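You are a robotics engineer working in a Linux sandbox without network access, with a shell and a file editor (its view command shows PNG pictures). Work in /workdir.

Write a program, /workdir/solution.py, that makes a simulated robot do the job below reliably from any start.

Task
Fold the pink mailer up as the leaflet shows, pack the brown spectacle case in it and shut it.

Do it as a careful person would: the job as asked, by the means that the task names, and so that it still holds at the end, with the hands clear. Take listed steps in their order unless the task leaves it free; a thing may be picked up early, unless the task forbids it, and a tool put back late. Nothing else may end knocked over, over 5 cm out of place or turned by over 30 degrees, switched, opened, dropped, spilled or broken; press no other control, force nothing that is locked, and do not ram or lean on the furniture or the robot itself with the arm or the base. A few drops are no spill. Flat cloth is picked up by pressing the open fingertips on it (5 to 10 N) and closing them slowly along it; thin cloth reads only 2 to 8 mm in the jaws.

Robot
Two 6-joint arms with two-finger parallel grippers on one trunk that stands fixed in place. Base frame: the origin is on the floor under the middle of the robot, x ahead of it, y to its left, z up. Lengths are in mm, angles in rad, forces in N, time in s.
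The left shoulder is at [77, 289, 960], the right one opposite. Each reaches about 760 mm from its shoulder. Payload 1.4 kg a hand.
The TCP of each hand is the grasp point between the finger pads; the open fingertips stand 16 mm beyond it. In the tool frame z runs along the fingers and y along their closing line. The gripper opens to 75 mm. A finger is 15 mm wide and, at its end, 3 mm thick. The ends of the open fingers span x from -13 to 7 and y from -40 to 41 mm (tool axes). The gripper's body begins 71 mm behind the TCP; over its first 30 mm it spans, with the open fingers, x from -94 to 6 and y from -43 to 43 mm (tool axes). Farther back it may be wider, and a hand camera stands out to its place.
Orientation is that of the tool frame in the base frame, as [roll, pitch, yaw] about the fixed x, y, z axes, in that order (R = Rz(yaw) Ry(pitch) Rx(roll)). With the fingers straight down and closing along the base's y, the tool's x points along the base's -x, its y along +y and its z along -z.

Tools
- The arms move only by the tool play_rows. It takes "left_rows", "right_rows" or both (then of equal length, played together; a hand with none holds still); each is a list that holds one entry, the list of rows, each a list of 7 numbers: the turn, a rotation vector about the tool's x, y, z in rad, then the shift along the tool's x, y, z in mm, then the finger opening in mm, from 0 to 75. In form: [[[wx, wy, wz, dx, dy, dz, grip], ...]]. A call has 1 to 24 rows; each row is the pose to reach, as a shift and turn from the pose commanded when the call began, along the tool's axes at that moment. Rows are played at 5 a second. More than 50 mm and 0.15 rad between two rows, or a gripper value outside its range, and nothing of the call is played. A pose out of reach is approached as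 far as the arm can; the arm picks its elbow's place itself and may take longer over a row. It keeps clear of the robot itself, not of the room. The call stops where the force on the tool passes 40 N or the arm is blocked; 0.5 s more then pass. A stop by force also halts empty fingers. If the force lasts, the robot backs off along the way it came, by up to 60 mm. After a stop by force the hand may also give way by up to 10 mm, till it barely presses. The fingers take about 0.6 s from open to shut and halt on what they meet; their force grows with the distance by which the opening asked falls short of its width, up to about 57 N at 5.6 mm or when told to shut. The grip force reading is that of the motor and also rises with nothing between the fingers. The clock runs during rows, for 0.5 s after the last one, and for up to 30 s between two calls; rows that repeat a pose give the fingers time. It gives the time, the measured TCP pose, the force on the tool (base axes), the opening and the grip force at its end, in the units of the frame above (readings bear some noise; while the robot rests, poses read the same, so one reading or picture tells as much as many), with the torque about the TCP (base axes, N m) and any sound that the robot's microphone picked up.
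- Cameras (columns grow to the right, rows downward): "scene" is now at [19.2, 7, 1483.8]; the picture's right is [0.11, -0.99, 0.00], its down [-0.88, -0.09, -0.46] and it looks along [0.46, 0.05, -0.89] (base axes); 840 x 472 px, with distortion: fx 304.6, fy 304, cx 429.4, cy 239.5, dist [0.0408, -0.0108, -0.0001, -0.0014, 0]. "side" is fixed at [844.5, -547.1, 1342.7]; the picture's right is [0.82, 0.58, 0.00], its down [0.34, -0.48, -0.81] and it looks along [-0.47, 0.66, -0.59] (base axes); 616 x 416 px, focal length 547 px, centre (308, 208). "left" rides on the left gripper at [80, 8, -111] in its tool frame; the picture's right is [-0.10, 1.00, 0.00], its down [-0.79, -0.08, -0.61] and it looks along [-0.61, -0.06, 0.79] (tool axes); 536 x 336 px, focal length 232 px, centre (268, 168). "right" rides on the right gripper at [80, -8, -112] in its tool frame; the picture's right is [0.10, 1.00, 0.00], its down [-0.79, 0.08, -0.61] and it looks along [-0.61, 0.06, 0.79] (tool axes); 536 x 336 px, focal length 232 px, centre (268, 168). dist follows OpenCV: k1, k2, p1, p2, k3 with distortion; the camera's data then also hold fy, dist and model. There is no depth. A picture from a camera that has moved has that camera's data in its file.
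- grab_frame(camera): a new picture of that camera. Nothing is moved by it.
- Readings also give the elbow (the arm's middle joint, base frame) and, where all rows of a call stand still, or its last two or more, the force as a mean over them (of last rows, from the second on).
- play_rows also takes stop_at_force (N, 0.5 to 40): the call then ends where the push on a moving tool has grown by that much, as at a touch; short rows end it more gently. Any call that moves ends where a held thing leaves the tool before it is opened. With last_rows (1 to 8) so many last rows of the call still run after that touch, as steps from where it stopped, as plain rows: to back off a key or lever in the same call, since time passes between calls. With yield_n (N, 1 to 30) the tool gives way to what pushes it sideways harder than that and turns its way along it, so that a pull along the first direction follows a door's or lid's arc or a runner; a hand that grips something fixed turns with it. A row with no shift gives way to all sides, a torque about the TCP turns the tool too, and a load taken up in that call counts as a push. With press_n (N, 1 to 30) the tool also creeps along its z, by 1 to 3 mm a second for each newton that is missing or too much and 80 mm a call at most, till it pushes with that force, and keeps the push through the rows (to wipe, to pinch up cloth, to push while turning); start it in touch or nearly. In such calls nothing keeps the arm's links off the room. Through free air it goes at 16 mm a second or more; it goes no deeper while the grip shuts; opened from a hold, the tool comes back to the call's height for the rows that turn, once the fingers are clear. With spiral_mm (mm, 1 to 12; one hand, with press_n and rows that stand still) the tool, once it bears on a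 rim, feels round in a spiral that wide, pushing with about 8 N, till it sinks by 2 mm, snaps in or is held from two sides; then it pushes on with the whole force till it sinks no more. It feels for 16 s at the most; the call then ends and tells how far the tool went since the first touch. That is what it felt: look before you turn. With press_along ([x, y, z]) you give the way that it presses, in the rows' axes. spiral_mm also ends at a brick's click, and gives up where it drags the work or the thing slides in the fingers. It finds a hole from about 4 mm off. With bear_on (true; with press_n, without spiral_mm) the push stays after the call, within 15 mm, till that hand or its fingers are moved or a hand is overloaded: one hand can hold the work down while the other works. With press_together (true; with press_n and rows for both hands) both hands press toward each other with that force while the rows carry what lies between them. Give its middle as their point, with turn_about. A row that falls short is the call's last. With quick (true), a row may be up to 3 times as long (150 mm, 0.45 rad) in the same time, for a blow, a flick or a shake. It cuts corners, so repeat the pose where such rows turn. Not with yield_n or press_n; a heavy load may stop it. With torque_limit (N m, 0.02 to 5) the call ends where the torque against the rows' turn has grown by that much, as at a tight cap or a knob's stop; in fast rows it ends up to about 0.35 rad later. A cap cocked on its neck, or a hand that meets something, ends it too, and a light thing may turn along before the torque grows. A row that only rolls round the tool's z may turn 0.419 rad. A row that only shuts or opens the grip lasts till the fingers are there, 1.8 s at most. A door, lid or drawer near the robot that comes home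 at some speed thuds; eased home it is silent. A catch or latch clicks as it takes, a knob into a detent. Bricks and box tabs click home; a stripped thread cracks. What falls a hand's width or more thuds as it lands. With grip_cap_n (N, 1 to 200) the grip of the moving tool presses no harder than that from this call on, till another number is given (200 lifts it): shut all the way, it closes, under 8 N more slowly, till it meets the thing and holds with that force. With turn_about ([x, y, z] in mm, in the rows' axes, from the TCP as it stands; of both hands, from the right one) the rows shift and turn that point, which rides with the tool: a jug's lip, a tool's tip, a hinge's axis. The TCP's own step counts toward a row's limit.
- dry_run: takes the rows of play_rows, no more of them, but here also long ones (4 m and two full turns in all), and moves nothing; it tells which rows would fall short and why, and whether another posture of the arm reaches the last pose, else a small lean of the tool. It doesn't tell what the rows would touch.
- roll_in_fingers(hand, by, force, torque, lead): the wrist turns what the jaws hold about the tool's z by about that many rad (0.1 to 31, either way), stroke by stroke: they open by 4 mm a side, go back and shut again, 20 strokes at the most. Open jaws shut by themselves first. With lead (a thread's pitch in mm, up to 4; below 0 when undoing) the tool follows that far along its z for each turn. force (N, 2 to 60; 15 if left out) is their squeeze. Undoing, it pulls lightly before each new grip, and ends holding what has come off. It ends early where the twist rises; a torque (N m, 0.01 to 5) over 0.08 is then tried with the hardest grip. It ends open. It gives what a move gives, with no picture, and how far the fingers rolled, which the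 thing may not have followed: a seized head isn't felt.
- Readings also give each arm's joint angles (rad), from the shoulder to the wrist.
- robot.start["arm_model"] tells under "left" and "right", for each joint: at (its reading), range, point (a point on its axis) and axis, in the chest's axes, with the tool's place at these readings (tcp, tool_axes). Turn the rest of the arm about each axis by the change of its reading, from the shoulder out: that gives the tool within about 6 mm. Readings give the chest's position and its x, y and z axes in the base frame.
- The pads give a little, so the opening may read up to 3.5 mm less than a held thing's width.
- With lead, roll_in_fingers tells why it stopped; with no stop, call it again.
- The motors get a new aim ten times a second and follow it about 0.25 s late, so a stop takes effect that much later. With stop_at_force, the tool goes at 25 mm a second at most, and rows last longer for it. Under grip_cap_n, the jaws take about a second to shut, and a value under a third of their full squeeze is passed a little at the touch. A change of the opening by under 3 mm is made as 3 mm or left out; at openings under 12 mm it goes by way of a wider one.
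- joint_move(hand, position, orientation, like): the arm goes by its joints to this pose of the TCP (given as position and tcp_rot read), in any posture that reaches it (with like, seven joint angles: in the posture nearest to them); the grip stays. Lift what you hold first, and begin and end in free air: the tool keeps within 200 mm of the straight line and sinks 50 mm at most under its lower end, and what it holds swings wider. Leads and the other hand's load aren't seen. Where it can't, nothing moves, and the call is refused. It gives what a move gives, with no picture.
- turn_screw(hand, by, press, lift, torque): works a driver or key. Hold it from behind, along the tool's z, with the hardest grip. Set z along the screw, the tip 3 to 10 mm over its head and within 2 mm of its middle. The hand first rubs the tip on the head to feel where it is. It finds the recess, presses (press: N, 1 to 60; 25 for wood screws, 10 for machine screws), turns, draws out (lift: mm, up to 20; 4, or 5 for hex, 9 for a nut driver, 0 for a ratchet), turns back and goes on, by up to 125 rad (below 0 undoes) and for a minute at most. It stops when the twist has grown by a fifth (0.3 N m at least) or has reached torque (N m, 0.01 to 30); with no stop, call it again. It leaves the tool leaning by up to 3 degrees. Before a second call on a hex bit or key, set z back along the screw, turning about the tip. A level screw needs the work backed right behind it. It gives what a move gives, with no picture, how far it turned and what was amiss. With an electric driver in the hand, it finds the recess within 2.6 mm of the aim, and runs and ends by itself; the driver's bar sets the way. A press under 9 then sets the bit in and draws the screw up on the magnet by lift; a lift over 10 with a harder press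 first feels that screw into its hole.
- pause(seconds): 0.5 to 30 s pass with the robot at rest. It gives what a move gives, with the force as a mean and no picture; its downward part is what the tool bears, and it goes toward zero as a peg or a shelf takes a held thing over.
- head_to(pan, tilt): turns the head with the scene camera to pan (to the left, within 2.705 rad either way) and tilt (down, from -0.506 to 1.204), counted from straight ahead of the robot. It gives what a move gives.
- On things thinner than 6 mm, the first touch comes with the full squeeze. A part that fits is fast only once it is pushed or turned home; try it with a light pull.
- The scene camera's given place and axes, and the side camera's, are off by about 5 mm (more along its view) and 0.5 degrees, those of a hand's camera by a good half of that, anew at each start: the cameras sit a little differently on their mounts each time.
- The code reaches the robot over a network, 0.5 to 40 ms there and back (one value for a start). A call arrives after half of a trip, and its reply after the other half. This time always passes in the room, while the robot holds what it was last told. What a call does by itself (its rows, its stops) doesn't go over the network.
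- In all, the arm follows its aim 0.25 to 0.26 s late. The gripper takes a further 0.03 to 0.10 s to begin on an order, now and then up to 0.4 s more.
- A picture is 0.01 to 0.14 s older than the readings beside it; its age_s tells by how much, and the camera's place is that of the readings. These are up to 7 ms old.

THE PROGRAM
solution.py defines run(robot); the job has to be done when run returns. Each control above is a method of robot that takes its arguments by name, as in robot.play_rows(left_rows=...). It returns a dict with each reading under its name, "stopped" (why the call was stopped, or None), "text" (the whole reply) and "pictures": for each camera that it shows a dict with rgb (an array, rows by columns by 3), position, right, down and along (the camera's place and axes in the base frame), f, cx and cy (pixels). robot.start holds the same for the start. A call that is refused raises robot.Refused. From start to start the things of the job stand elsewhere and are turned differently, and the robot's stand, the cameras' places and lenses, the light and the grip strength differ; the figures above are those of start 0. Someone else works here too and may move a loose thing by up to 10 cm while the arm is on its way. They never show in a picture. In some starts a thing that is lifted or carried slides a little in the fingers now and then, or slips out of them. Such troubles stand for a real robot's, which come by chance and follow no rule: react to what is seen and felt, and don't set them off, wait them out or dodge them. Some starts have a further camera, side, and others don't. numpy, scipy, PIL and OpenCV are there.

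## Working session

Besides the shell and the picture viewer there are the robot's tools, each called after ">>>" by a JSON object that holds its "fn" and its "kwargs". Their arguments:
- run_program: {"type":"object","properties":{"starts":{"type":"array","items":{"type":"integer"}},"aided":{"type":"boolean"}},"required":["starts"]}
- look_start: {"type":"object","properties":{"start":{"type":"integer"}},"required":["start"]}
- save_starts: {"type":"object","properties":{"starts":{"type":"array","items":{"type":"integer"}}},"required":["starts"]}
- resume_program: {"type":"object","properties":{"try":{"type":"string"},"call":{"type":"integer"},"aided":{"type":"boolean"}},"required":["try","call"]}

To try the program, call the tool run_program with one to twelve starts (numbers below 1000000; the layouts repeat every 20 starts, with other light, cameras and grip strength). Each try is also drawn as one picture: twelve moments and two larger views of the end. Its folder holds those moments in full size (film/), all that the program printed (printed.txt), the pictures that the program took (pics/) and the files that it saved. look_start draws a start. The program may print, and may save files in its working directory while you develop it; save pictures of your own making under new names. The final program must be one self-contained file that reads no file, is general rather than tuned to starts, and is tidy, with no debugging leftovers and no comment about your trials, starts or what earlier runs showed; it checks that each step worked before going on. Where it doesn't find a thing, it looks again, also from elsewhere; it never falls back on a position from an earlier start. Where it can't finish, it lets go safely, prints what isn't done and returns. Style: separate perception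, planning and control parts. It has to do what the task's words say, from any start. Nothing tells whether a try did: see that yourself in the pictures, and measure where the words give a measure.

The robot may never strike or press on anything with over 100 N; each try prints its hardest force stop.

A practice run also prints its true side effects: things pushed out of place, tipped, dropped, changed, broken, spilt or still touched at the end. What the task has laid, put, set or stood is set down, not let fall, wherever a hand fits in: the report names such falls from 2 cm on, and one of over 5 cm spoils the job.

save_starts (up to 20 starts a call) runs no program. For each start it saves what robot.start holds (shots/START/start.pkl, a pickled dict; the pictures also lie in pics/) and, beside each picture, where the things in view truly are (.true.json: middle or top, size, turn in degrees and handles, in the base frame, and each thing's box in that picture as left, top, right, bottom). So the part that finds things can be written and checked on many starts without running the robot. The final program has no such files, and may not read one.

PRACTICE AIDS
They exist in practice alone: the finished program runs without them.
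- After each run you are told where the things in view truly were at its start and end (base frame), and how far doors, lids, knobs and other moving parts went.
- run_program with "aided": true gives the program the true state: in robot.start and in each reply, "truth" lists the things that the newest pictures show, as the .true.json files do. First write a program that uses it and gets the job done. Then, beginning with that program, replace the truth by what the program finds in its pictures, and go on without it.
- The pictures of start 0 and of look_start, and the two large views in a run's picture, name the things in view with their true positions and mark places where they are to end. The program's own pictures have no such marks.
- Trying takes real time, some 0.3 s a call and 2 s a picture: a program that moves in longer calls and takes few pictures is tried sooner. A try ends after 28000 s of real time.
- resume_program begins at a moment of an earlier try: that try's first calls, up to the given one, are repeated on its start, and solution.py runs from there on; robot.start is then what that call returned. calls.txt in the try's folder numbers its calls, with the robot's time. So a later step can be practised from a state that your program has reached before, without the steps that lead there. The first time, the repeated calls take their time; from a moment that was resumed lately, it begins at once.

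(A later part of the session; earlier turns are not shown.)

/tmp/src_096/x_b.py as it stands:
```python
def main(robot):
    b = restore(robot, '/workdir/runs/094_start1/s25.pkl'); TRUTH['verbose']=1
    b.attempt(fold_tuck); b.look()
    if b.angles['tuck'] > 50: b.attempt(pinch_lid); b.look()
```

```bash
cd /workdir/src; cat p6_plan.py; cat dbg_run.py x_a.py x_b.py
```

```text
# ------------------------------------------------------------------ planning


def stance(camera, lean_x=0.0, lean_y=0.0):
    """A hand pointing down, its camera toward that bearing, its wrist leant toward x and y."""
    return rotation(np.radians([-lean_y, lean_x, 0])) @ turn(Z, camera) @ np.diag([1.0, -1, -1])


def at(matrix, place, point=TIP, opening=0.0, **push):
    """The way that brings a point of the hand to a place."""
    return Way(pose(matrix, np.asarray(place, float) - matrix @ point), opening, point, **push)


def pad(matrix, toward, opening=OPEN):
    """The inner edge of the fingertip that lies in that direction."""
    return TIP + Y * np.sign(matrix[:, 1] @ toward) * opening / 2


HAND_HULL = np.vstack([finger_corners(1, OPEN), finger_corners(-1, OPEN), PALM, CAMERA_BODY])
INWARD = unit([1, 1, 0])


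def is_clear(arm, joints, floor, depth):
    """Whether hand and wrist are above a height, off the robot's body and not too far in."""
    tool, axles, _ = arm.chain(joints)
    points = np.vstack([apply(tool, HAND_HULL), axles[3:] - [40, 0, 40]])
    return (points[:, 2].min() > floor and (points @ INWARD).max() < depth
            and not ((points[:, 0] < 215) & (points[:, 2] < 875)).any()
            and np.linalg.norm(points[:, :2], axis=1).min() > 190
            and (joints > arm.limits[0] + 0.05).all() and (joints < arm.limits[1] - 0.05).all())


def rest_joints(arm):
    s = SIDES[arm.side]
    return arm.solve(pose(stance(180 - 20 * s), [270, 370 * s, 980]), arm.home)[0]


def survey_joints(arm, frame, seed, count=8):
    """Postures as unlike as may be, one after another, from which the hand sees the blank."""
    random, depth = np.random.default_rng(seed), frame[:3, 3] @ INWARD + 200
    start, options = rest_joints(arm), []
    for _ in range(600):
        target = apply(frame, [random.uniform(-60, 60), random.uniform(-30, 70), 0])
        home = bearing(arm.points[1] - target)
        toward, lean = home + random.uniform(-120, 120), random.uniform(0, 45)
        matrix = stance(home + random.uniform(-100, 100), lean * cos(toward), lean * sin(toward))
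        camera = pose(matrix, [0, 0, 0]) @ arm.mount
        place = target - camera[:3, 2] * random.uniform(250, 340) - camera[:3, 3]
        if camera[2, 2] < -0.6:
            joints, miss = arm.solve(pose(matrix, place), start)
            if miss < 1 and 0.5 < joints[2] < 2.7 and is_clear(arm, joints, TABLE_Z + 80, depth):
                options.append(joints)
        if len(options) == 60:
            break
    chosen = [np.median(options, 0)]
    while len(chosen) <= count:
        chosen.append(max(options, key=lambda a: min(np.linalg.norm(a - b) for b in chosen)))
    route, left = [start], chosen[1:]
    while left:
        route.append(left.pop(np.argmin([np.linalg.norm(a - route[-1]) for a in left])))
    return route[1:]


def lookout_joints(arm, target, toward, distance, near, steepest):
    """The posture in which the hand's camera looks at the target from that bearing.

    The picture begins so near before the target, which keeps the most of it clear of the fingers.
    """
    out = np.array([cos(toward), sin(toward), 0])
    for slant in range(steepest, 80, 5):
        eye = target + distance * (out * sin(slant) + Z * cos(slant))
        lean = bearing([eye[2] - TABLE_Z, distance * sin(slant) - near])
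        matrix = stance(toward, *out[:2] * lean)
        joints, miss = arm.solve(pose(matrix, eye - matrix @ arm.mount[:3, 3]), arm.home)
        if miss < 1 and joints[2] > 0.4:
            break
    return joints


def work_frame(table):
    """Where on the table the mailer is folded: between the arms, its lid away from them."""
    footing = [(98, -56, 0), (0, -108, 0), (200, 0, 0)]
    for y in range(-20, 200, 5):
        frame = on_table(425, y, -70)
        if least_margin(table, apply(frame, footing)) > 20:
            return frame
    raise Trouble("there is no room on the table to fold the mailer")


def can_reach(arm, tools):
    joints = arm.home
    for tool in tools:
        joints, miss = arm.solve(tool, joints)
        if miss > 1 or joints[2] < 0.3:
            return False
    return True


def hovering(way):
    return way.raised(30).backed(35)


def easiest(options, scales, way_for, usable):
    """The usable way with the smallest options, or None."""
    ordered = sorted(product(*options), key=lambda option: np.linalg.norm(np.divide(option, scales)))
    return next(filter(usable, (way_for(*option) for option in ordered)), None)


def can_come_down(arm, frame, way):
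    return can_reach(arm, [frame @ stage.tool for stage in (hovering(way), way.raised(30), way)])


def case_grasp(arm, case, place=None):
    """The jaws across the case, the wrist leaning toward its nearer end, so as to reach the place too."""
    end, flank = np.sign(apply(inverse(case), arm.points[1])[:2])

    def way_for(lean, tilt, along):
        matrix = turn(X, -flank * tilt) @ stance(90 - 90 * end, end * lean)
        return at(matrix, [end * along, 0, 5 + 40 * sin(tilt) + max(lean - 33, 0) / 2], opening=OPEN)

    def usable(way):
        return can_come_down(arm, case, way) and (
            place is None or can_come_down(arm, case_frame(arm, place, way), way))

    return easiest(((0, 15, 30, 40, 47), (0, 6, 12), (0, 20, 40, 55)), (25, 8, 22), way_for, usable)


def case_hook(arm, case):
    """Both fingertips behind a case that lies too far off and broadside to be grasped."""
    end, flank = np.sign(apply(inverse(case), arm.points[1])[:2])

    def way_for(lean, skew, along):
        toward = flank * (90 - skew * end)
        return at(stance(toward, lean * cos(toward), lean * sin(toward)),
                  [end * along, -flank * (42 + 37 * sin(skew)), 18], TIP_EDGE, OPEN)

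    return easiest(((30, 40, 45, 50), (0, 15, 30), (0, 20, 40)), (25, 15, 20), way_for,
                   lambda way: can_come_down(arm, case, way))


def case_frame(arm, place, grasp):
    """The case at a place, with the end by which it's grasped toward the arm's shoulder."""
    return on_table(*place[:2], bearing(arm.points[1] - place) + 180 * (grasp.tool[0, 0] < 0))


def seat_way(held):
    """Sets the held case down on the base, the wrist leaning to the right and away from the lid."""
    level = max((pose(turn(Z, yaw), [2, 2, BOARD]) @ held.tool for yaw in (0, 180)), key=lambda tool: tool[0, 0])
    tilt = 17 - np.degrees(np.arcsin(level[1, 2]))
    return at(turn(X, tilt) @ level[:3, :3], apply(level, TIP) + Z * 12 * abs(sin(tilt)))


def packed_grasp(case):
    return Way(case @ at(turn(X, 15) @ stance(0, 25), [15, 2, 12]).tool, 64)


def pressing(arm, place, **push):
    """A shut hand on a place near the table, leaning toward its shoulder as far as it must."""
    home = arm.points[1] - place
    lean, toward = np.clip((np.linalg.norm(home[:2]) - 430) / 3.8, 0, 50), bearing(home)
    return at(stance(toward, lean * cos(toward), lean * sin(toward)), place, **push)


def drag_tracks(arms, table, frame, goal):
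    """For each hand, the track of a spot on the blank by which it's slid toward the goal."""
    spots = np.array(list(product(range(-190, 191, 20), range(-90, 251, 20), [BOARD])))
    rim = 18 * np.array([(cos(a), sin(a), 0) for a in range(0, 360, 45)])
    spots = spots[(panel_at(spots[:, None] + rim) >= 0).all(1)]
    for share in (1, 0.6, 0.3):
        tracks = np.stack([apply(between(frame, goal, part), spots)
                           for part in np.linspace(0, share, 9)], 1)
        usable = np.array([t[:, 0].min() > 315 and least_margin(table, t) > 25 for t in tracks])
        reach = [np.linalg.norm(tracks - arm.points[1], axis=2).max(1) for arm in arms.values()]
        strain = [np.where(usable & (r < 635), np.maximum(r, 520), np.inf) for r in reach]
        apart = tracks[:, None] - tracks[None]
        span = np.linalg.norm(apart[:, :, 0], axis=-1)
        cost = np.where((span > 200) & (apart[..., 1].min(-1) > 150),
                        strain[0][:, None] + strain[1] - span / 3, np.inf)
        if np.isfinite(cost.min()):
            return dict(zip(arms, tracks[list(np.unravel_index(cost.argmin(), cost.shape))]))
    raise Trouble("the blank is out of the hands' reach")


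def drag_ways(arm, track, press):
    """The ways of a hand that comes down on a spot, and of one that slides it along a track."""
    down, length = -Z * press, np.linalg.norm(track[-1] - track[0])
    drive = (track[-1] - track[0]) / max(length, 10)
    return ([pressing(arm, track[0] + Z * 50), pressing(arm, track[0] + Z * 4),
             pressing(arm, track[0], force=down)],
            [pressing(arm, place, force=down + 0.5 * press * drive, drive=drive)
             for place in [*track, track[-1]]])


def lift_landing(crease, out, width, camera, lean):
    """Open fingers astride a flap: one comes down just inside its crease, one beyond its edge.

    The wrist leans along the crease, toward the camera's side.
    """
    matrix = turn(np.cross(out, Z), -4.5) @ stance(camera, lean * cos(camera), lean * sin(camera))
    inset = min(20, OPEN - 3 - width)
    opening = min(width + inset + 5, OPEN)
    way = at(matrix, np.array([*crease, BOARD]) - out * inset, pad(matrix, -out, opening), opening)
    return [way.raised(80), way.raised(12), way.raised(4), way.pushing(-Z * 15)]


def lift_way(landed, out, tilt, press=21):
    """The hand pivots on the inner fingertip, so that the outer one takes the flap's edge up."""
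    return at(turn(np.cross(out, Z), tilt) @ landed.tool[:3, :3], landed.place(), landed.point,
              landed.opening, force=-Z * press)


def flap_lift_ways():
    """Jaws outside the left flap and over it, then with the blank tilted a lot and a little."""
    outside, under = (astride("left", out, 7, 30, 45, 2) for out in (220, 194))
    return [outside, under] + [at(turn(X, -tilt) @ under.tool[:3, :3], [-out, 0, height], under.point)
                               for tilt, out, height in ((6, 190, 110), (4, 197, 50))]


def front_pinch_ways():
    """Jaws that slide over the lifted front wall and shut on it, bending it up."""
    matrix = turn(X, 40) @ stance(0, 30)
    return [at(matrix, [28, y, z], pad(matrix, -Y, opening), opening) for y, z, opening in
            ((-91, 6, 62), (-90, 6, 45), (-89, 7, 30), (-80, 13, 15), (-68, 22, 0))]


def through(keys, step=16):
    """Rows of numbers filled in between, so that the first one changes by a step at most."""
    keys = np.array(keys, float)
    rows = [keys[0]]
    for a, b in zip(keys, keys[1:]):
        count = max(1, int(np.ceil(abs(b[0] - a[0]) / step)))
        rows += [a + (b - a) * (k + 1) / count for k in range(count)]
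    return rows


def folding(rests, folds, panel, spot, matrix, point=TIP, opening=0.0, stay=0.0):
    """The way that holds creases at the given angles by pushing on a spot of a panel's outside.

    stay is a further force toward the crease, which keeps the finger on and the mailer down.
    """
    poses = panel_poses({**rests, **folds})
    frame, (creases, axes) = poses[NAMES.index(panel)], crease_lines(poses)
    place = apply(frame, [*spot, -BOARD / 2])
    levers = [np.cross(axes[j], place - creases[j]) for j in map(NAMES.index, folds)]
    moments = [crease_moment(name, angle, rests.get(name, 0)) for name, angle in folds.items()]
    force = np.linalg.lstsq(levers, moments, rcond=None)[0] - frame[:3, :3] @ PANELS[panel][2] * stay
    return at(matrix, place, point, opening, force=force, drive=frame[:3, 2])


def rolling(rests, folds, panel, edge, matrix, opening, stay=0.0, depth=13, back=False):
    """A finger that takes a panel along by its edge and rolls over that onto its face.

    It reaches past the edge by the depth, and pushes with the pad of the outer finger
    or else with the back of the inner one.
    """
    out, frame = PANELS[panel][2], panel_poses({**rests, **folds})[NAMES.index(panel)]
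    facing = Y * np.sign(matrix[:, 1] @ -out)
    tip = TIP + facing * (opening / 2 + 2.5 if back else -opening / 2)
    shank = tip + depth * (0.27 * back * facing - Z)
    if matrix @ (tip - shank) @ frame[:3, 2] > 0:
        return folding(rests, folds, panel, edge - out[:2] * depth, matrix, tip, opening, stay)
    askew = 1 - (matrix @ facing @ frame[:3, 2]) ** 2
    return folding(rests, folds, panel, edge, matrix, shank, opening, stay + 2.5 * askew ** 0.5)


def holding(place, force, *lean):
    """A shut hand that comes down on the base to keep it from sliding."""
    way = at(stance(*lean), [*place, BOARD])
    above = way.backed(90)
    return [above.shifted(-Y * max(above.place()[1] + 30, 0)), way.raised(14), way.raised(4),
            way.pushing(-Z * force)]


def blend(angle, marks, *stances):
    """The stance that lies among those given as the angle does among their marks."""
    return stance(*(np.interp(angle, marks, values) for values in zip(*stances)))


def scoop_ways(rests, angles):
    """Open jaws reach over the lid's left rim, and the lower one takes it up."""
    def way(angle):
        matrix = blend(angle, [15, 88], (270, -62, -10), (235, -69, -20))
        return folding(rests, {"back": angle}, "back", (-82, 128), matrix, pad(matrix, -Z), OPEN)

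    return [way(angle) for angle in angles]


def braced(hold, ways):
    """The ways of a holding hand that takes up the sideways push of the other one."""
    return [hold.pushing(-0.7 * way.force * [1, 1, 0]) for way in ways]


def back_wall_ways(rests, angles):
    def way(angle):
        matrix = blend(angle, [45, 70, 100, 135, 160], (278, -67, -5), (273, -62, 6), (268, -52, 14), (268, -46, 14), (268, -24, 8))
        spot = [np.interp(angle, [70, 120], ends) for ends in ([-64, -64], [130, 110])]
        return folding(rests, {"back": angle}, "back", spot, matrix)

    return [way(angle) for angle in angles]


def squaring_ways(rests):
    """The left hand comes in behind the back wall and pushes it upright."""
    ways = [folding(rests, {"back": angle}, "back", (-77, 100), blend(angle, [60, 95], (285, -44, 13), (280, -44, 8)),
                    TIP_EDGE) for angle in np.linspace(rests["back"] - 8, 96, 5)]
    behind = ways[0].shifted([0, 8, 0])
    return [behind.shifted([-85, -55, 65]), behind.shifted([-58, -4, 12]), behind], ways


def front_grasp(side):
    return at(flanking(side, 23), [-33 * SIDES[side], -56.5, 30], opening=36)


def front_wall_ways(rests, angles):
    def way(angle):
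        matrix = blend(angle, [60, 110], (23, 39, -25), (23, 39, -45))
        return rolling(rests, {"front": angle}, "front", np.array([62, -108.0]), matrix, 20, 1)

    return [way(angle) for angle in angles]


def finger_edges(side, opening):
    """Points along the four long edges of one finger."""
    corners = finger_corners(side, opening).reshape(-1, 4, 3)
    return np.vstack([np.linspace(a, b, 6).reshape(-1, 3) for a, b in zip(corners[:3], corners[1:])])


def nudging(rests, folds, panel, spot, matrix, finger=0, opening=0):
    """Shut fingers, or the one given, push on a panel's outside with whichever part leads.

    The spot is where the tip lies over the panel.
    """
    index = NAMES.index(panel)
    points = np.vstack([finger_edges(side, opening) for side in ([finger] if finger else (1, -1))])
    axes = panel_poses({**rests, **folds})[index, :3, :3]
    flat = (points - TIP - Y * finger * opening / 2) @ matrix.T @ axes + [*spot, 0]
    lead = np.where(panel_at(flat) == index, flat[:, 2], -np.inf).argmax()
    return folding(rests, folds, panel, flat[lead, :2], matrix, points[lead], opening)


def ear_way(rests, ear, angle, matrix):
    spot = [np.interp(angle, [70, 130], ends) for ends in ([138, 135], [69, 76])]
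    return nudging(rests, {ear: angle}, ear, np.sign(PANELS[ear][3][0]) * spot, matrix)


EAR_STANCES = {"left back ear": ((248, -46, -5), (273, -39, -23), (276, -8, -38)),
               "left front ear": ((318, -30, -6), (268, -38, -13), (210, -40, -3)),
               "right back ear": ((224, 35, -23), (228, 42, -22), (236, 12, -40)),
               "right front ear": ((232, 31, -12), (275, 40, -14), (305, 47, -3))}
EAR_HOLDS = {"right": ((78, 0), 14, -5, 36, -4), "left": ((-65, -3), 14, 186, -20, 0)}


def ear_ways(rests, ear, angles):
    return [ear_way(rests, ear, angle, blend(angle, [20, 70, 158], *EAR_STANCES[ear])) for angle in angles]


WALL_HOLDS = {"left": ((-42, -6), 17, 270, -10, -23), "right": ((32, -12), 17, 268, 8, -24)}


def astride(side, out, height, opening, lean, tilt=30, swivel=0):
    """Jaws astride a side flap, placed by the tip of the outer finger and leaning outward."""
    s = -SIDES[side]
    matrix = turn(Z, -swivel * s) @ turn(Y, lean * s) @ stance(270, 0, -tilt)
    return at(matrix, [out * s, 0, height], pad(matrix, X * s, opening), opening)


def roll_grasp(side):
    return astride(side, 112, 24, 36, 0, 40)


def on_outer_wall(angle, radius):
    """How far out and how high a place on a side wall's outer face lies."""
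    return (98 + radius * cos(angle) + BOARD / 2 * sin(angle),
            BOARD / 2 + radius * sin(angle) - BOARD / 2 * cos(angle))


def sheathing(side, push, *row):
    deeper, lift = turn(Y, -row[3] * SIDES[side]) @ -Z, turn(Y, -row[3] * SIDES[side]) @ X * SIDES[side]
    return astride(side, *row).pushing(push * (deeper + 0.7 * lift), deeper)


def sheathe_ways(rests, side):
    """Open jaws slide over the lifted side flap as far as its top crease, raising it a little."""
    out, _, height = np.abs(apply(panel_poses(rests)[NAMES.index(f"{side} inner")], X * -206.5 * SIDES[side]))
    if height > 38:
        rows = [(0, out + 35, height + 10, 44, 38, 27), (1, out + 8, height - 25, 44, 38, 27)]
    else:
        rows = [(0, 220, 7, 36, 42, 5, 16), (1, 196, 7, 36, 42, 5, 16), (3, 172, 6, 34, 42, 8, 10),
                (2, 162, 11, 30, 40, 14, 4), (3, 153, 19, 27, 35, 21)]
    return [sheathing(side, *row) for row in (*rows, (3, 145, 26, 24, 30, 27))]


def clamp_ways(side, radius):
    """The jaws close on the flap, their tips that far from the outer wall's foot."""
    return [sheathing(side, push, *on_outer_wall(34, radius), opening, 27) for push, opening in ((3, 21), (2, 13), (2, 5))]


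def crease_ways(side, radius):
    """The shut jaws keep the flap straight while they lay the outer wall down and take it up again."""
    ways = []
    for angle, lean, push in ((26, 14, -2), (17, 2, -3), (8, -9, -4), (3, -18, -6), (15, -14, 0),
                              (35, -12, 1), (52, -12, 2), (64, -12, 2), (50, -4, 0), (34, 8, 0)):
        way = astride(side, *np.add(on_outer_wall(angle, radius), [0, 1]), 3, lean)
        ways.append(way.pushing(turn(Y, angle * SIDES[side]) @ Z * push))
    return ways


def stand_ways(side, angles):
    """With the flap between the wide open jaws, the outer finger stands the outer wall up."""
    inward = [turn(Y, angle * SIDES[side]) @ Z for angle in angles]
    return [astride(side, *on_outer_wall(angle, 43), OPEN, 45, np.interp(angle, [30, 75], [18, 30]))
            .pushing(2 * way, way) for angle, way in zip(angles, inward)]


def roll_over_ways(side):
    """The outer finger backs the outer wall while the inner one takes the inner wall down."""
    return [astride(side, 100, height, opening, lean).pushing(-Z * press + X * SIDES[side], -Z)
            for height, opening, lean, press in ((47, 58, 46, 0), (46, 48, 34, 1), (43, 45, 18, 2), (37, 42, 7, 3),
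                                                 (30, 36, 2, 3), (24, 30, 0, 3), (21, 23, 0, 2))]


def crimp_way(side, lean, squeeze, press):
    """The jaws, shut on the roll, lean inward, so that the inner finger drags the inner wall down."""
    s, depth = -SIDES[side], 30
    opening = (8.4 + depth * sin(lean)) / cos(lean)
    way = astride(side, 99.4, 52, opening, -lean)
    corner = way.point - Z * depth / cos(30)
    return at(way.tool[:3, :3], way.place() - Y * depth * sin(30) / cos(30), corner, force=-Z * press,
              torque=-Y * s * squeeze * (depth + 4) * min(lean / 6, 1))


def flanking(side, lean):
    """A hand that comes in from its own side of the mailer, its jaws astride the lid."""
    s = -SIDES[side]
    return stance(90 - 90 * s, lean * s)


def flap_grip_ways(rests, side, flap):
    """Open jaws slide over the edge of one of the lid's flaps."""
    s = -SIDES[side]
    spot, lean = ((22 * s, 238), 42) if flap == "tuck" else ((110 * s, 165), 52)
    flat = {**rests, flap: 0, "back": 90, "lid": 0}
    way = at(flanking(side, lean), apply(panel_poses(flat)[NAMES.index(flap)], [*spot, 0]), opening=40)
    return [turned(flat, rests, flap, way.backed(length)) for length in (85, 45, 0)]


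def turned(rests, folds, panel, way):
    """The way of a hand that rides on a panel, once creases are folded to new angles."""
    before, after = (panel_poses(angles)[NAMES.index(panel)] for angles in (rests, {**rests, **folds}))
    return Way(after @ inverse(before) @ way.tool, way.opening)


WING_FOLDS = [{"left wing": angle, "right wing": angle} for angle in (20, 36, 53, 70, 86, 42)]
TUCK_FOLDS = [{"tuck": angle} for angle in (20, 34, 48, 62, 76, 37)]


def wing_way(rests, side, angle, swung):
    """One finger takes a wing round; as the hand swings (0 to 1), the other gets behind the lid.

    Unswung, it bears on the wing's edge and so pushes the light mailer only sideways.
    """
    s, wing = -SIDES[side], f"{side} wing"
    matrix = between(pose(turn(Y, 32 * s) @ stance(270, 0, -40), 0), pose(flanking(side, 55), 0), swung)
    radius = np.interp(angle, [30, 80], [31, 28]) + 6 * min(2 * swung, 1)
    opening = radius * sin(max(angle, 90)) + np.interp(angle, [100, 130], [13, 7])
    way = nudging(rests, {wing: angle}, wing, (s * (87.5 + radius), 168), matrix[:3, :3], s, opening)
    push = -X * s * np.interp(angle - rests[wing], [0, 45], [0, 2.5]) * sin(max(angle, 90))
    return Way(way.tool, opening, way.point, push, -X * s)


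def wing_ways(rests, side):
    """The ways by which a hand comes to a bent wing, takes it round to the lid, and lets it go."""
    s = -SIDES[side]
    stages = [*((angle, 0) for angle in np.linspace(rests[f"{side} wing"] - 12, 92, 6)),
              (93, 0.25), (94, 0.5), (95, 0.75), *((angle, 1) for angle in (97, 112, 127, 142, 155, 166))]
    ways = [wing_way(rests, side, *stage) for stage in stages]
    matrix = ways[-1].tool[:3, :3]
    out = [at(matrix, [x * s, y, 113], pad(matrix, Y, opening), opening)
           for x, y, opening in ((64, 62, 22), (72, 63, 42), (82, 66, 66))]
    return ([ways[0].shifted([40 * s, -20, 40]), ways[0].shifted([12 * s, 0, 0]), ways[0]],
            ways[1:], [*out, out[-1].backed(70)])


def counter_ways(rests, wing, grip, count):
    """The hand that holds one wing bends it in, which keeps the mailer from turning as the other is pushed."""
    ways = [turned(rests, {wing: rests[wing] + min(5 * k, 22)}, wing, grip) for k in range(count)]
    return [Way(way.tool, 0, force=-Z * 2.5) for way in ways]


def on_lid(folds, x, y):
    """A place on the outside of the lid or its tuck flap."""
    panel = "tuck" if y > PANELS["tuck"][1][1] else "lid"
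    return apply(panel_poses({"back": 90, **folds})[NAMES.index(panel)], [x, y, -BOARD / 2])


LID_AJAR = 58


def lid_crease_ways(rests):
    """The right hand takes the lid down, first by its tuck flap, where a push is steep enough not to slide it."""
    keys = [(-5, 0, 252, 25, 25, 0), (6, 8, 251, 24, 28, 0.7), (20, 12, 249, 21, 33, 0.9), (42, 10, 246, 16, 38, 0.9),
            (60, 10, 243, 12, 40, 1), (78, 10, 240, 8, 40, 1)]
    ways = []
    for lid, bent, y, back, lean, force in through(keys, 9):
        if lid > rests["lid"] - 12:
            folds = {"lid": lid, "tuck": rests["tuck"] + bent}
            ways.append(at(turn(X, back) @ flanking("right", lean), on_lid(folds, 10, y), TIP_EDGE,
                           force=turn(X, min(lid + folds["tuck"], 90)) @ -Y * force))
    return ways


def lid_way(lid, force, radius=56):
    """The left hand bears on the lid."""
    down = turn(X, lid) @ -Y
    return at(flanking("left", 50), on_lid({"lid": lid}, -10, 107.5 + radius), TIP_EDGE,
              force=down * force, drive=down)


def hook_way(lid, force, backing=0.0, slack=0.0):
    """One finger of the left hand backs the mailer, and the other one bears on the lid, but for the slack."""
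    front, rear = on_lid({"lid": lid}, 10, 161), np.array([10, 58.5, 41])
    opening = min(np.linalg.norm(rear - front) / cos(16) + slack, OPEN)
    matrix = turn(X, bearing((rear - front)[1:])) @ turn(Z, 16) @ flanking("left", 57)
    down = turn(X, lid) @ -Y
    return at(matrix, front, TIP_EDGE - Y * (opening / 2 - slack), opening, force=down * force - Y * backing, drive=down)


def tuck_crease_ways(rests):
    """Both hands' ways: the back of the right one's fingers takes the tuck flap in by its edge."""
    lefts, rights = [], []
    for tuck in (*np.linspace(rests["tuck"], 128, 10), 128):
        slope, force = LID_AJAR + tuck, np.interp(tuck - rests["tuck"], [-5, 45], [0, 5.5])
        edge, lean = on_lid({"lid": LID_AJAR, "tuck": tuck}, -8, 262.5), np.interp(slope, [135, 160, 188], [2, 14, 30])
        depth, push = min(12, edge[2] - 62), turn(X, lean - 24) @ Y
        tip = edge - Z * depth - Y * (2.5 + depth * np.interp(slope, [135, 175], [0.3, -0.1]))
        rights.append(at(turn(X, lean) @ flanking("right", 45), tip, TIP_EDGE, force=push * force, drive=push))
        bearing_down = np.interp(slope, [110, 188], [0.8, 4.5])
        lefts.append(hook_way(LID_AJAR + 2, bearing_down, 0.8 * force - 0.35 * bearing_down))
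    return lefts, rights


def tuck_in_ways(rests):
    """Both hands' ways: the right one's tip takes the tuck flap in by its face and rides down with it.

    The tip keeps its hold at first only while the lid springs against it, so the hook bears late.
    """
    lefts, rights, bent = [], [], rests["tuck"]
    for lid, tuck, slack, back in ((48, bent - 12, 11, 20), (55, bent + 3, 11, 20), (62, bent + 12, 11, 22), (62, 82, 11, 26),
                                   (60, 92, 10, 30), (58, 101, 4, 32), (57, 110, 0, 32), (56, 119, 0, 32), (56, 119, 0, 32), (56, 119, 0, 32),
                                   (62, 119, 0, 32), (67, 119, 0, 34), (71, 117, 0, 36), (73, 112, 0, 38), (73, 102, 0, 40)):
        way = folding({**rests, "back": 90}, {"lid": lid, "tuck": tuck}, "tuck", (-8, 248), turn(X, back) @ flanking("right", 35),
                      TIP_EDGE - Y * 2.5)
        rights.append(way if tuck > bent else way.shifted(0))
        lefts.append(hook_way(59 if slack else lid + 2, 0 if slack else 1.5, max(way.force[1] - 1.5, 0), slack))
    return lefts, rights


def packing_frame(table):
    """Where on the table the tray is packed and shut: near by, its lid pointing away."""
    footing = [(70, -35, 0), (-70, -35, 0)]
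    for step in range(0, 150, 5):
        x, y = 398 + step / 4, step
        frame = on_table(x, y, bearing([x, y]) * 0.5 - 87)
        if least_margin(table, apply(frame, footing)) > 20:
            return frame
    raise Trouble("there is no room on the table to pack the mailer")

import builtins
def print(*a, **k):
    text = ' '.join(map(str, a))
    text = re.sub(r'\[[-\d. ]+\]', lambda m: '[' + ' '.join(str(int(float(x))) if float(x) == int(float(x)) else x for x in m[0][1:-1].split()) + ']', text)
    with open('out.txt', 'a') as f: builtins.print(text, file=f)
def run(robot):
    try: main(robot)
    except Trouble as e: print('TROUBLE', e)
    except Exception: print('TROUBLE', traceback.format_exc()[-700:].replace('\n', ' '))
def main(robot): do_job(Aided(robot))
def main(robot):
    b = resume(robot); TRUTH['verbose']=1
    b.attempt(raise_back_wall); b.look()
```

```bash
cd /workdir/src; cat dbg.py; cat p3_arm.py; cat ../odd ../brief ../step ../last; cat ../dev/ed.py
```

```text
import pickle, time, traceback
np.set_printoptions(suppress=True, linewidth=200)
LOG = []
TRUE_NAMES = {'front wall': 'front', 'back wall': 'back', 'lid': 'lid', 'tuck flap': 'tuck'}
for _s in SIDES:
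    TRUE_NAMES.update({f'{_s} outer wall': f'{_s} outer', f'{_s} wall top': f'{_s} top', f'{_s} inner wall': f'{_s} inner', f'{_s} front ear': f'{_s} front ear', f'{_s} back ear': f'{_s} back ear', f'{_s} lid wing': f'{_s} wing'})
def true_frame(truth):
    m = [t for t in truth or [] if t['name'] == 'pink mailer']
    return on_table(*m[0]['centre'][:2], m[0]['yaw']) if m else None
MID = {n: np.r_[(np.min(p[3], 0) + np.max(p[3], 0)) / 2, 0] for n, p in PANELS.items()}
def true_angles(truth):
    seen = {TRUE_NAMES[t['name'][12:]]: t for t in truth or [] if t['name'][12:] in TRUE_NAMES and 'now' in t}
    A = {k: t['now'] for k, t in seen.items()}; F = true_frame(truth)
    stale = [n for n in NAMES[1:] if n not in A and any(carries(n, k) for k in seen)]
    if stale and F is not None:
        old = TRUTH.get('A', {})
        def res(x):
            P = panel_poses({**A, **dict(zip(stale, x))})
            return np.r_[np.concatenate([apply(F @ P[NAMES.index(k)], MID[k]) - t['centre'] for k, t in seen.items()]), .02 * (x - [old.get(n, 0) for n in stale])]
        A.update(zip(stale, least_squares(res, [old.get(n, 0) + .1 for n in stale]).x))
    return A
def slim(r): return {k: v for k, v in r.items() if k not in ('pictures', 'text', 'truth')}
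def dump(robot): pickle.dump(dict(log=LOG, start=robot.start), open('log.pkl', 'wb'))
TRUTH = {}
SHORT = {n: ''.join(w[0] for w in n.split()).upper() if ' ' in n else n for n in NAMES}
def rep(b, side, label, point=TIP, cams=('side',)):
    h = b.hands; cams = cams if TRUTH.get('pics') else ()
    for c in cams:
        r = b.robot.grab_frame(camera=c if TRUTH.get('side', 1) else 'scene'); TRUTH['F'] = true_frame(r['truth']) if true_frame(r['truth']) is not None else TRUTH.get('F')
        TRUTH.setdefault('A', {}).update(true_angles(r['truth']))
    if not cams:
        t = h.reading.get('truth'); TRUTH.setdefault('A', {}).update(true_angles(t))
        if true_frame(t) is not None: TRUTH['F'] = true_frame(t)
    G = inverse(b.frame); T = G @ h.tool(side); want = G @ h.arms[side].true_pose(h.goal[side]); d = difference(b.frame, TRUTH['off'] @ TRUTH['F'])
    was = TRUTH.get('was', {}); TRUTH['was'] = dict(TRUTH['A'])
    print(f"{label:8s}{side[0]} tip", apply(T, point).round(0), 'err', (apply(T, point) - apply(want, point)).round(0), 'rot', round(np.linalg.norm(difference(want, T)[:3])), 'f', (G[:3, :3] @ h.reading[side + '_contact_force']).round(0),
          f"w{h.width(side):.0f}/{h.reading[side + '_grasp_force']:.0f}N", 'box', d[2:5].round(0), ' '.join(f'{SHORT[k]}={v:.0f}' for k, v in TRUTH['A'].items() if abs(v - was.get(k, 0)) > 1.5))
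def zs(b):
    t = b.robot.grab_frame(camera='scene')['truth']
    print('    z', {SHORT[TRUE_NAMES[x['name'][12:]]]: apply(inverse(b.frame), apply(TRUTH['off'], x['centre'])).round(0).tolist() for x in t if x['name'][12:] in ('front wall', 'right front ear', 'left front ear', 'lid')})
def state(b, name='state', quiet=False):
    h = b.hands
    d = dict(clock=h.reading['clock'], frame=b.frame, angles=b.angles, table_colour=b.table_colour, errors={s: a.errors for s, a in h.arms.items()}, mounts={s: a.mount for s, a in h.arms.items()}, arms={s: vars(a) for s, a in h.arms.items()},
             hands={k: getattr(h, k) for k in 'commanded sense aim goal load opening'.split()}, truth={k: v for k, v in TRUTH.items() if k not in ('bench', 'watch', 'verbose', 'pics')}, extra={k: v for k, v in vars(b).items() if k not in ('robot', 'hands', 'shot', 'views', 'arms', 'entries')})
    pickle.dump(d, open(name + '.pkl', 'wb')); quiet or print('STATE', name, 'clock', h.reading['clock'])
class Counted:
    def __init__(s, robot): s._r = robot
    def __getattr__(s, k):
        a = getattr(s._r, k)
        if k in ('start', 'Refused'): return a
        def f(*x, **y):
            TRUTH['calls'] = TRUTH.get('calls', 0) + 1
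            return a(*x, **y)
        return f
def restore(robot, path, call=None, cls=None):
    robot = Counted(robot)
    d = pickle.load(open(path, 'rb')); cls = cls or Aided; b = cls.__new__(cls); h = Hands.__new__(Hands)
    ref = Hands(type('R', (), dict(start=pickle.load(open('/workdir/shots/0/start.pkl', 'rb'))))); vars(h).update(vars(ref))
    h.robot, h.reading = robot, robot.start; vars(h).update(d['hands'])
    for s in SIDES: vars(h.arms[s]).update(d['arms'][s])
    b.entries = {}; b.felt = {s + ' wall creased' for s in SIDES if bend_of(d['truth']['A'], s) > 40}; b.case = None; vars(b).update(d['extra']); b.robot, b.hands, b.arms = robot, h, h.arms; TRUTH.update(d['truth']); TRUTH['calls'] = call or TRUTH['calls']
    TRUTH['bench'] = lambda: b
    assert abs(d.get('clock', robot.start['clock']) - robot.start['clock']) < .6, 'wrong call'
    return b
def resume(robot, runs='1*'):
    import glob
    for f in sorted(glob.glob(f'/workdir/runs/{runs}/out.txt'), reverse=True):
        for n, t in re.findall(r'LOOK(\d+) call \d+ t(\d+)', open(f).read()):
            p = f[:-7] + f's{int(n):02d}.pkl'
            if abs(int(t) - robot.start['clock']) < 1.1 and glob.glob(p):
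                d = pickle.load(open(p, 'rb'))
                if abs(d['clock'] - robot.start['clock']) < .3 and all(np.linalg.norm(d['hands']['commanded'][s][:3, 3] - robot.start[s + '_position']) < 25 for s in SIDES):
                    print('resumed', p); return restore(robot, p)
def fmt(A): return ' '.join(f'{SHORT[k]}={v:.0f}' for k, v in A.items() if abs(v) > 1.5)
class Aided(Bench):
    """frame by vision, angles by truth; logs each look"""
    def __init__(self, robot): Bench.__init__(self, Counted(robot)); TRUTH['side'] = 'side' in robot.start['pictures']
    def view(self, camera):
        v = Bench.view(self, camera); t = self.shot.get('truth')
        TRUTH.setdefault('A', {}).update(true_angles(t)); TRUTH['T'] = t
        if true_frame(t) is not None: TRUTH['F'] = true_frame(t)
        for c in t or []:
            if c['name'] == 'brown spectacle case': TRUTH['C'] = c
        return v
    def survey(self):
        Bench.survey(self); TRUTH['off'] = self.frame @ inverse(TRUTH['F'])
    def estimate(self, views):
        t = time.process_time(); S = Bench.estimate(self, views); t = time.process_time() - t
        ref = TRUTH['off'] @ TRUTH['F']; A = {**self.angles, **TRUTH['A']}
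        n = TRUTH['n'] = TRUTH.get('n', 0) + 1
        pickle.dump(dict(views=[(v.picture, v.camera, v.table_colour, v.free) for v in views], before=(self.frame, self.angles), frame=ref, angles=A, truth=TRUTH['T'], off=TRUTH['off']), open(f'look{n:02d}.pkl', 'wb'))
        red = lambda a: {**{k: v for k, v in a.items() if 'top' not in k}, **{s + ' inner': lift_of(a, s) for s in SIDES}}
        err = ' '.join(f'{SHORT[k]}{v - red(A)[k]:+.0f}' for k, v in red(S.angles).items() if abs(v - red(A)[k]) > (3.5 if k in ('back', 'lid', 'front') else 6))
        print(f"LOOK{n} call {TRUTH.get('calls')} t{self.hands.reading['clock']:.0f} at {S.frame[0,3]:.0f},{S.frame[1,3]:.0f},{heading(S.frame):.0f} moved", difference(self.frame, S.frame)[2:5].round(0), 'vs', difference(ref, S.frame)[2:5].round(0), f'{S.share:.2f}', fmt(A), f'cpu{t:.0f}', 'ERR', err)
        return S
    def look(self):
        Bench.look(self); state(self, f"s{TRUTH['n']:02d}", quiet=True)
        c = apply(inverse(TRUTH['F']), TRUTH['C']['centre'])
        if is_tray(self.angles) and self.angles['lid'] < 25 and (self.case is not None or abs(c[0]) < 150):
            print('packed', c.round(), round(wrap(2 * (TRUTH['C']['yaw'] - heading(TRUTH['F']))) / 2), 'seen', self.case is not None and np.r_[self.case[:2, 3], heading(self.case)].round())
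def _on_step(h, side, frame, way, extra):
    if not TRUTH.get('verbose') or not way.drive.any(): return
    t = h.reading.get('truth'); A = TRUTH.setdefault('A', {}); old = dict(A); A.update(true_angles(t))
    if true_frame(t) is not None: TRUTH['F'] = true_frame(t)
    p = apply(inverse(frame) @ h.tool(side), way.point)
    print(f"  {side[0]}", apply(inverse(TRUTH['off'] @ TRUTH['F']) @ frame, p).round(0), 'err', (p - way.place()).round(0), f'F{np.linalg.norm(way.force):.0f}{extra:+.0f}', 'box', difference(frame, TRUTH['off'] @ TRUTH['F'])[2:5].round(0), ' '.join(f'{SHORT[k]}={v:.0f}' for k, v in A.items() if abs(v - old.get(k, 0)) > .7))
Hands.on_step = _on_step

def _on_reply(h):
    extra = [l for l in h.reading['text'].split('\n') if not l.startswith(('clock', 'left_', 'right_', 'chest', 'head', 'left joints', 'right joints', 'stops so far'))]
    if extra: print('  !!', f"t{h.reading['clock']:.0f}", extra)
    F = true_frame(h.reading.get('truth'))
    if F is not None:
        d = difference(TRUTH.get('last', F), F)
        if np.linalg.norm(d[2:5] * [2, 1, 1]) > 5:
            fr = [f for f in traceback.extract_stack() if f.name not in ('<module>', 'run', 'main', 'do_job', 'work_through', 'attempt', '_on_reply', 'play') and f.filename == 'solution.py']
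            print('  ~~ box', d[2:5].round().astype(int).tolist(), 'call', TRUTH['calls'], fr[0].name, '|', fr[0].line[:70])
        if np.linalg.norm(d[2:5] * [2, 1, 1]) > 5 or 'last' not in TRUTH: TRUTH['last'] = F
    for s in TRUTH.get('watch', ()): rep(TRUTH['bench'](), s, str(TRUTH['calls']), cams=())
    if TRUTH.get('both'):
        print('     ', TRUTH['calls'], *[f"{s[0]} {difference(h.arms[s].chain(h.aim[s])[0], read_pose(h.reading, s)).round()} q{np.degrees(h.joints(s)).round()}" for s in SIDES], [l for l in h.reading['text'].split('\n') if ' joints' in l or 'stops' in l])
Hands.on_reply = _on_reply

# ------------------------------------------------------------------ the arms' model

SIDES = {"left": 1, "right": -1}
OPEN = 75.0
TIP = np.array([2.0, 0, 16])
TIP_EDGE = np.array([8.0, 0, 16])
APEXES = np.array([[4.3, -40.2, 16], [4.3, 40.2, 16]])
STIFFNESS = np.array([80, 80, 80, 10, 10, 10.0])
BACKLASH = np.radians([0.14, 0.05, 0.03, 0.04, 0.07, 0.05])


class Trouble(Exception):
    """A step of the job can't be done."""


class Arm:
    """Kinematics of one arm, with the errors that its own camera has shown."""
    JOINTS = [0, 1, 3, 4, 5, 6]
    ERROR_SPREAD = np.array([0.8, 0.8, 0.8, 2, 2, 4, 0.3, 0.3, 0.3, 2, 2, 4])

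    def __init__(self, start, side):
        model = start["arm_model"][side]
        chest = pose(np.array(start["chest axes"]).T, start["chest position"])
        self.side = side
        self.home = np.array(model["at"])[self.JOINTS]
        self.ranges = np.array(model["range"])[self.JOINTS].T
        self.limits = self.ranges + [[0.05, 0.05, 0.2, 0.05, 0.05, 0.05], [-0.05] * 6]
        self.points = apply(chest, np.array(model["point"])[self.JOINTS])
        self.axes = [unit(chest[:3, :3] @ model["axis"][j]) for j in self.JOINTS]
        tool = Rotation.from_matrix(np.array(model["tool_axes"]).T).as_matrix()
        self.tool = chest @ pose(tool, model["tcp"])
        self.errors = np.zeros(len(self.ERROR_SPREAD))
        self.mount = inverse(read_pose(start, side)) @ camera_pose(start["pictures"][side])

    def chain(self, joints):
        """The tool's pose, and a point on each joint's axis with its direction."""
        frame, points, axes = np.eye(4), [], []
        for point, axis, angle in zip(self.points, self.axes, joints - self.home):
            points.append(apply(frame, point))
            axes.append(frame[:3, :3] @ axis)
            step = rotation(axis * angle)
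            frame = frame @ pose(step, point - step @ point)
        return frame @ self.tool, np.array(points), np.array(axes)

    def jacobian(self, joints, point=0 * X):
        frame, points, axes = self.chain(joints)
        return frame, np.vstack([np.cross(axes, apply(frame, point) - points).T, axes.T])

    def true_pose(self, joints):
        return self.chain(joints + np.radians(self.errors[:6]))[0]

    def true_mount(self):
        return self.mount @ nudge(self.errors[6:])

    def true_camera(self, joints):
        return self.true_pose(joints) @ self.true_mount()

    def solve(self, goal, joints, true=True, point=0 * X, lever=200.0):
        """The joint readings nearest to the given ones for a pose, and by how much they miss.

        The miss is that of a point of the hand, with its turn counted at the end of a lever.
        """
        weights, limits = np.repeat([1, lever], 3), self.limits if true else self.ranges
        for _ in range(40):
            frame, jacobian = self.jacobian(joints + true * np.radians(self.errors[:6]), point)
            miss = weights * np.r_[apply(goal, point) - apply(frame, point),
                                   rotation_vector(goal[:3, :3] @ frame[:3, :3].T)]
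            jacobian, stopped = jacobian * weights[:, None], np.zeros(6, bool)
            for _ in range(3):
                step = np.linalg.solve(jacobian.T @ jacobian + np.diag(25 + 1e9 * stopped), jacobian.T @ miss)
                stopped |= np.where(step < 0, joints <= limits[0], joints >= limits[1])
            if np.abs(step).max() < 5e-5:
                break
            joints = np.clip(joints + step * min(1, 0.4 / np.abs(step).max()), *limits)
        return joints, np.linalg.norm(miss)

    def reach(self, goal, point, joints):
        """The joint readings for a pose; at the arm's limits the hand turns a little about the point."""
        joints, miss = self.solve(goal, joints, point=point)
        if miss > 0.5:
            joints, miss = self.solve(goal, joints, point=point, lever=8)
        if miss > 3:
            raise Trouble(f"the {self.side} hand can't reach its place")
        return joints

    def read_joints(self, reading):
        joints = np.array(reading[f"{self.side}_joint angles"])[self.JOINTS]
        return self.solve(read_pose(reading, self.side), joints, true=False)[0]


def read_pose(reading, side):
    return pose(Rotation.from_euler("xyz", reading[f"{side}_tcp_rot"]).as_matrix(),
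                reading[f"{side}_position"])


def camera_pose(picture):
    axes = np.c_[picture["right"], picture["down"], picture["along"]]
    return pose(Rotation.from_matrix(axes).as_matrix(), picture["position"])


def finger_corners(side, opening):
    """The hull of one finger in the tool's frame; side is +1 or -1 along its y."""
    sections = ((16, -2, 2.5), (0, -15, 6), (-20, -33, 14), (-40, -59, 22), (-56, -92, 28))
    return np.array([(x, side * (opening / 2 + y), z)
                     for z, back, thick in sections for x in (back, 8) for y in (0, thick)])


PALM = np.array([(x, y, z) for x in (-100, 10) for y in (-45, 45) for z in (-56, -90)])
CAMERA_BODY = np.array([(x, y, z) for x in (55, 100) for y in (-30, 30) for z in (-84, -135)])

#!/bin/sh
# odd RUN : only unusual steps
/workdir/brief $1 | python3 -c "
import sys,re
L=[l.rstrip() for l in sys.stdin if '~~' not in l and 'left the tool' not in l and 'click, click' not in l]
def name(l):
    m=re.match(r'\d+@\d+ ([a-z ]+?) (\d) ',l); return m and (m[1],int(m[2]))
for i,l in enumerate(L):
    n=name(l); m=re.match(r'\d+@.*?\[(\S+) (\S+) (\S+)\]',l)
    if l.startswith('    packed'):
        if name(L[i-1]) and name(L[i-1])[0] in('pack case','centre case'): print(l)
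        continue
    if l.startswith('    case'): continue
    if m:
        end=next((k for k in range(i,len(L)) if L[k].startswith('===')),len(L))
        again=n and n[0] not in('slide blank','shift tray') and (n[1]>1 or any(name(k)==(n[0],2) for k in L[i:end]))
        if not(again or abs(float(m[1]))>6 or abs(float(m[2]))+abs(float(m[3]))>22 or not n or n[0]=='centre case'): continue
    print(re.sub(r' +',' ',l.replace('/workdir/runs/',''))[:125])
"
#!/bin/sh
# brief RUN : one line per step
for d in /workdir/runs/$1*; do echo "=== $d"; grep -h '~~\|^LOOK\|^>>\|TROUBLE\|^case\|^packed\|^calib\|^[a-z_]*: \|!!' $d/out.txt | python3 -c "
import sys,re
old={};pre=''
for l in sys.stdin:
    l=l.rstrip()
    if l.startswith('>>'): pre+=l[3:]+' ';continue
    if l.startswith('LOOK'):
        A=dict(re.findall(r'(\w+)=(-?\d+)',l));ch=' '.join(f'{k}={v}' for k,v in {**{k:'0' for k in old},**A}.items() if abs(int(v)-int(old.get(k,0)))>2);old=A
        m=re.match(r'LOOK(\d+) call (\d+) t(\d+) at (\S+) moved (\[.*?\]) vs (\[.*?\]) (\S+)',l);c=re.search(r'case.*',l)
        sq=lambda s:re.sub(r'[ .]+',' ',s).replace('[ ','[').replace(' ]',']').replace('-0','0')
        print(f'{m[1]}@{m[2]} {pre}{m[4]} {sq(m[5])} {ch}',('vs'+m[6]) if max(abs(float(x)) for x in m[6][1:-1].split())>3 else '',m[7] if float(m[7])<.7 else '',l[l.index('ERR'):] if re.search(r'ERR \S',l) else '');pre=''
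    else: print('   ',re.sub(r'the commanded pose is now the measured one|approached as far as the arm can','',l.strip())[:150])
"; tail -3 $d/printed.txt 2>/dev/null; done
#!/bin/sh
# step RUN_startS 'name n'
awk -v k=">> $2" 'index($0,k)==1{p=1} p{print} /^LOOK/{if(p)exit}' /workdir/runs/$1/out.txt | sed 's/the commanded pose is now the measured one//' | cut -c1-${3:-135}
#!/bin/sh
d=$(ls -d /workdir/runs/* | tail -1); echo $d; cat $d/out.txt; tail -5 $d/printed.txt 2>/dev/null
def sub(f,a,b):
    s=open(f).read(); assert a in s,(f,a[:60]); open(f,'w').write(s.replace(a,b,1))
def cut(f,a,z,b):
    s=open(f).read(); i=s.index(a); j=s.index(z,i+1) if z else len(s); open(f,'w').write(s[:i]+b+s[j:])
```

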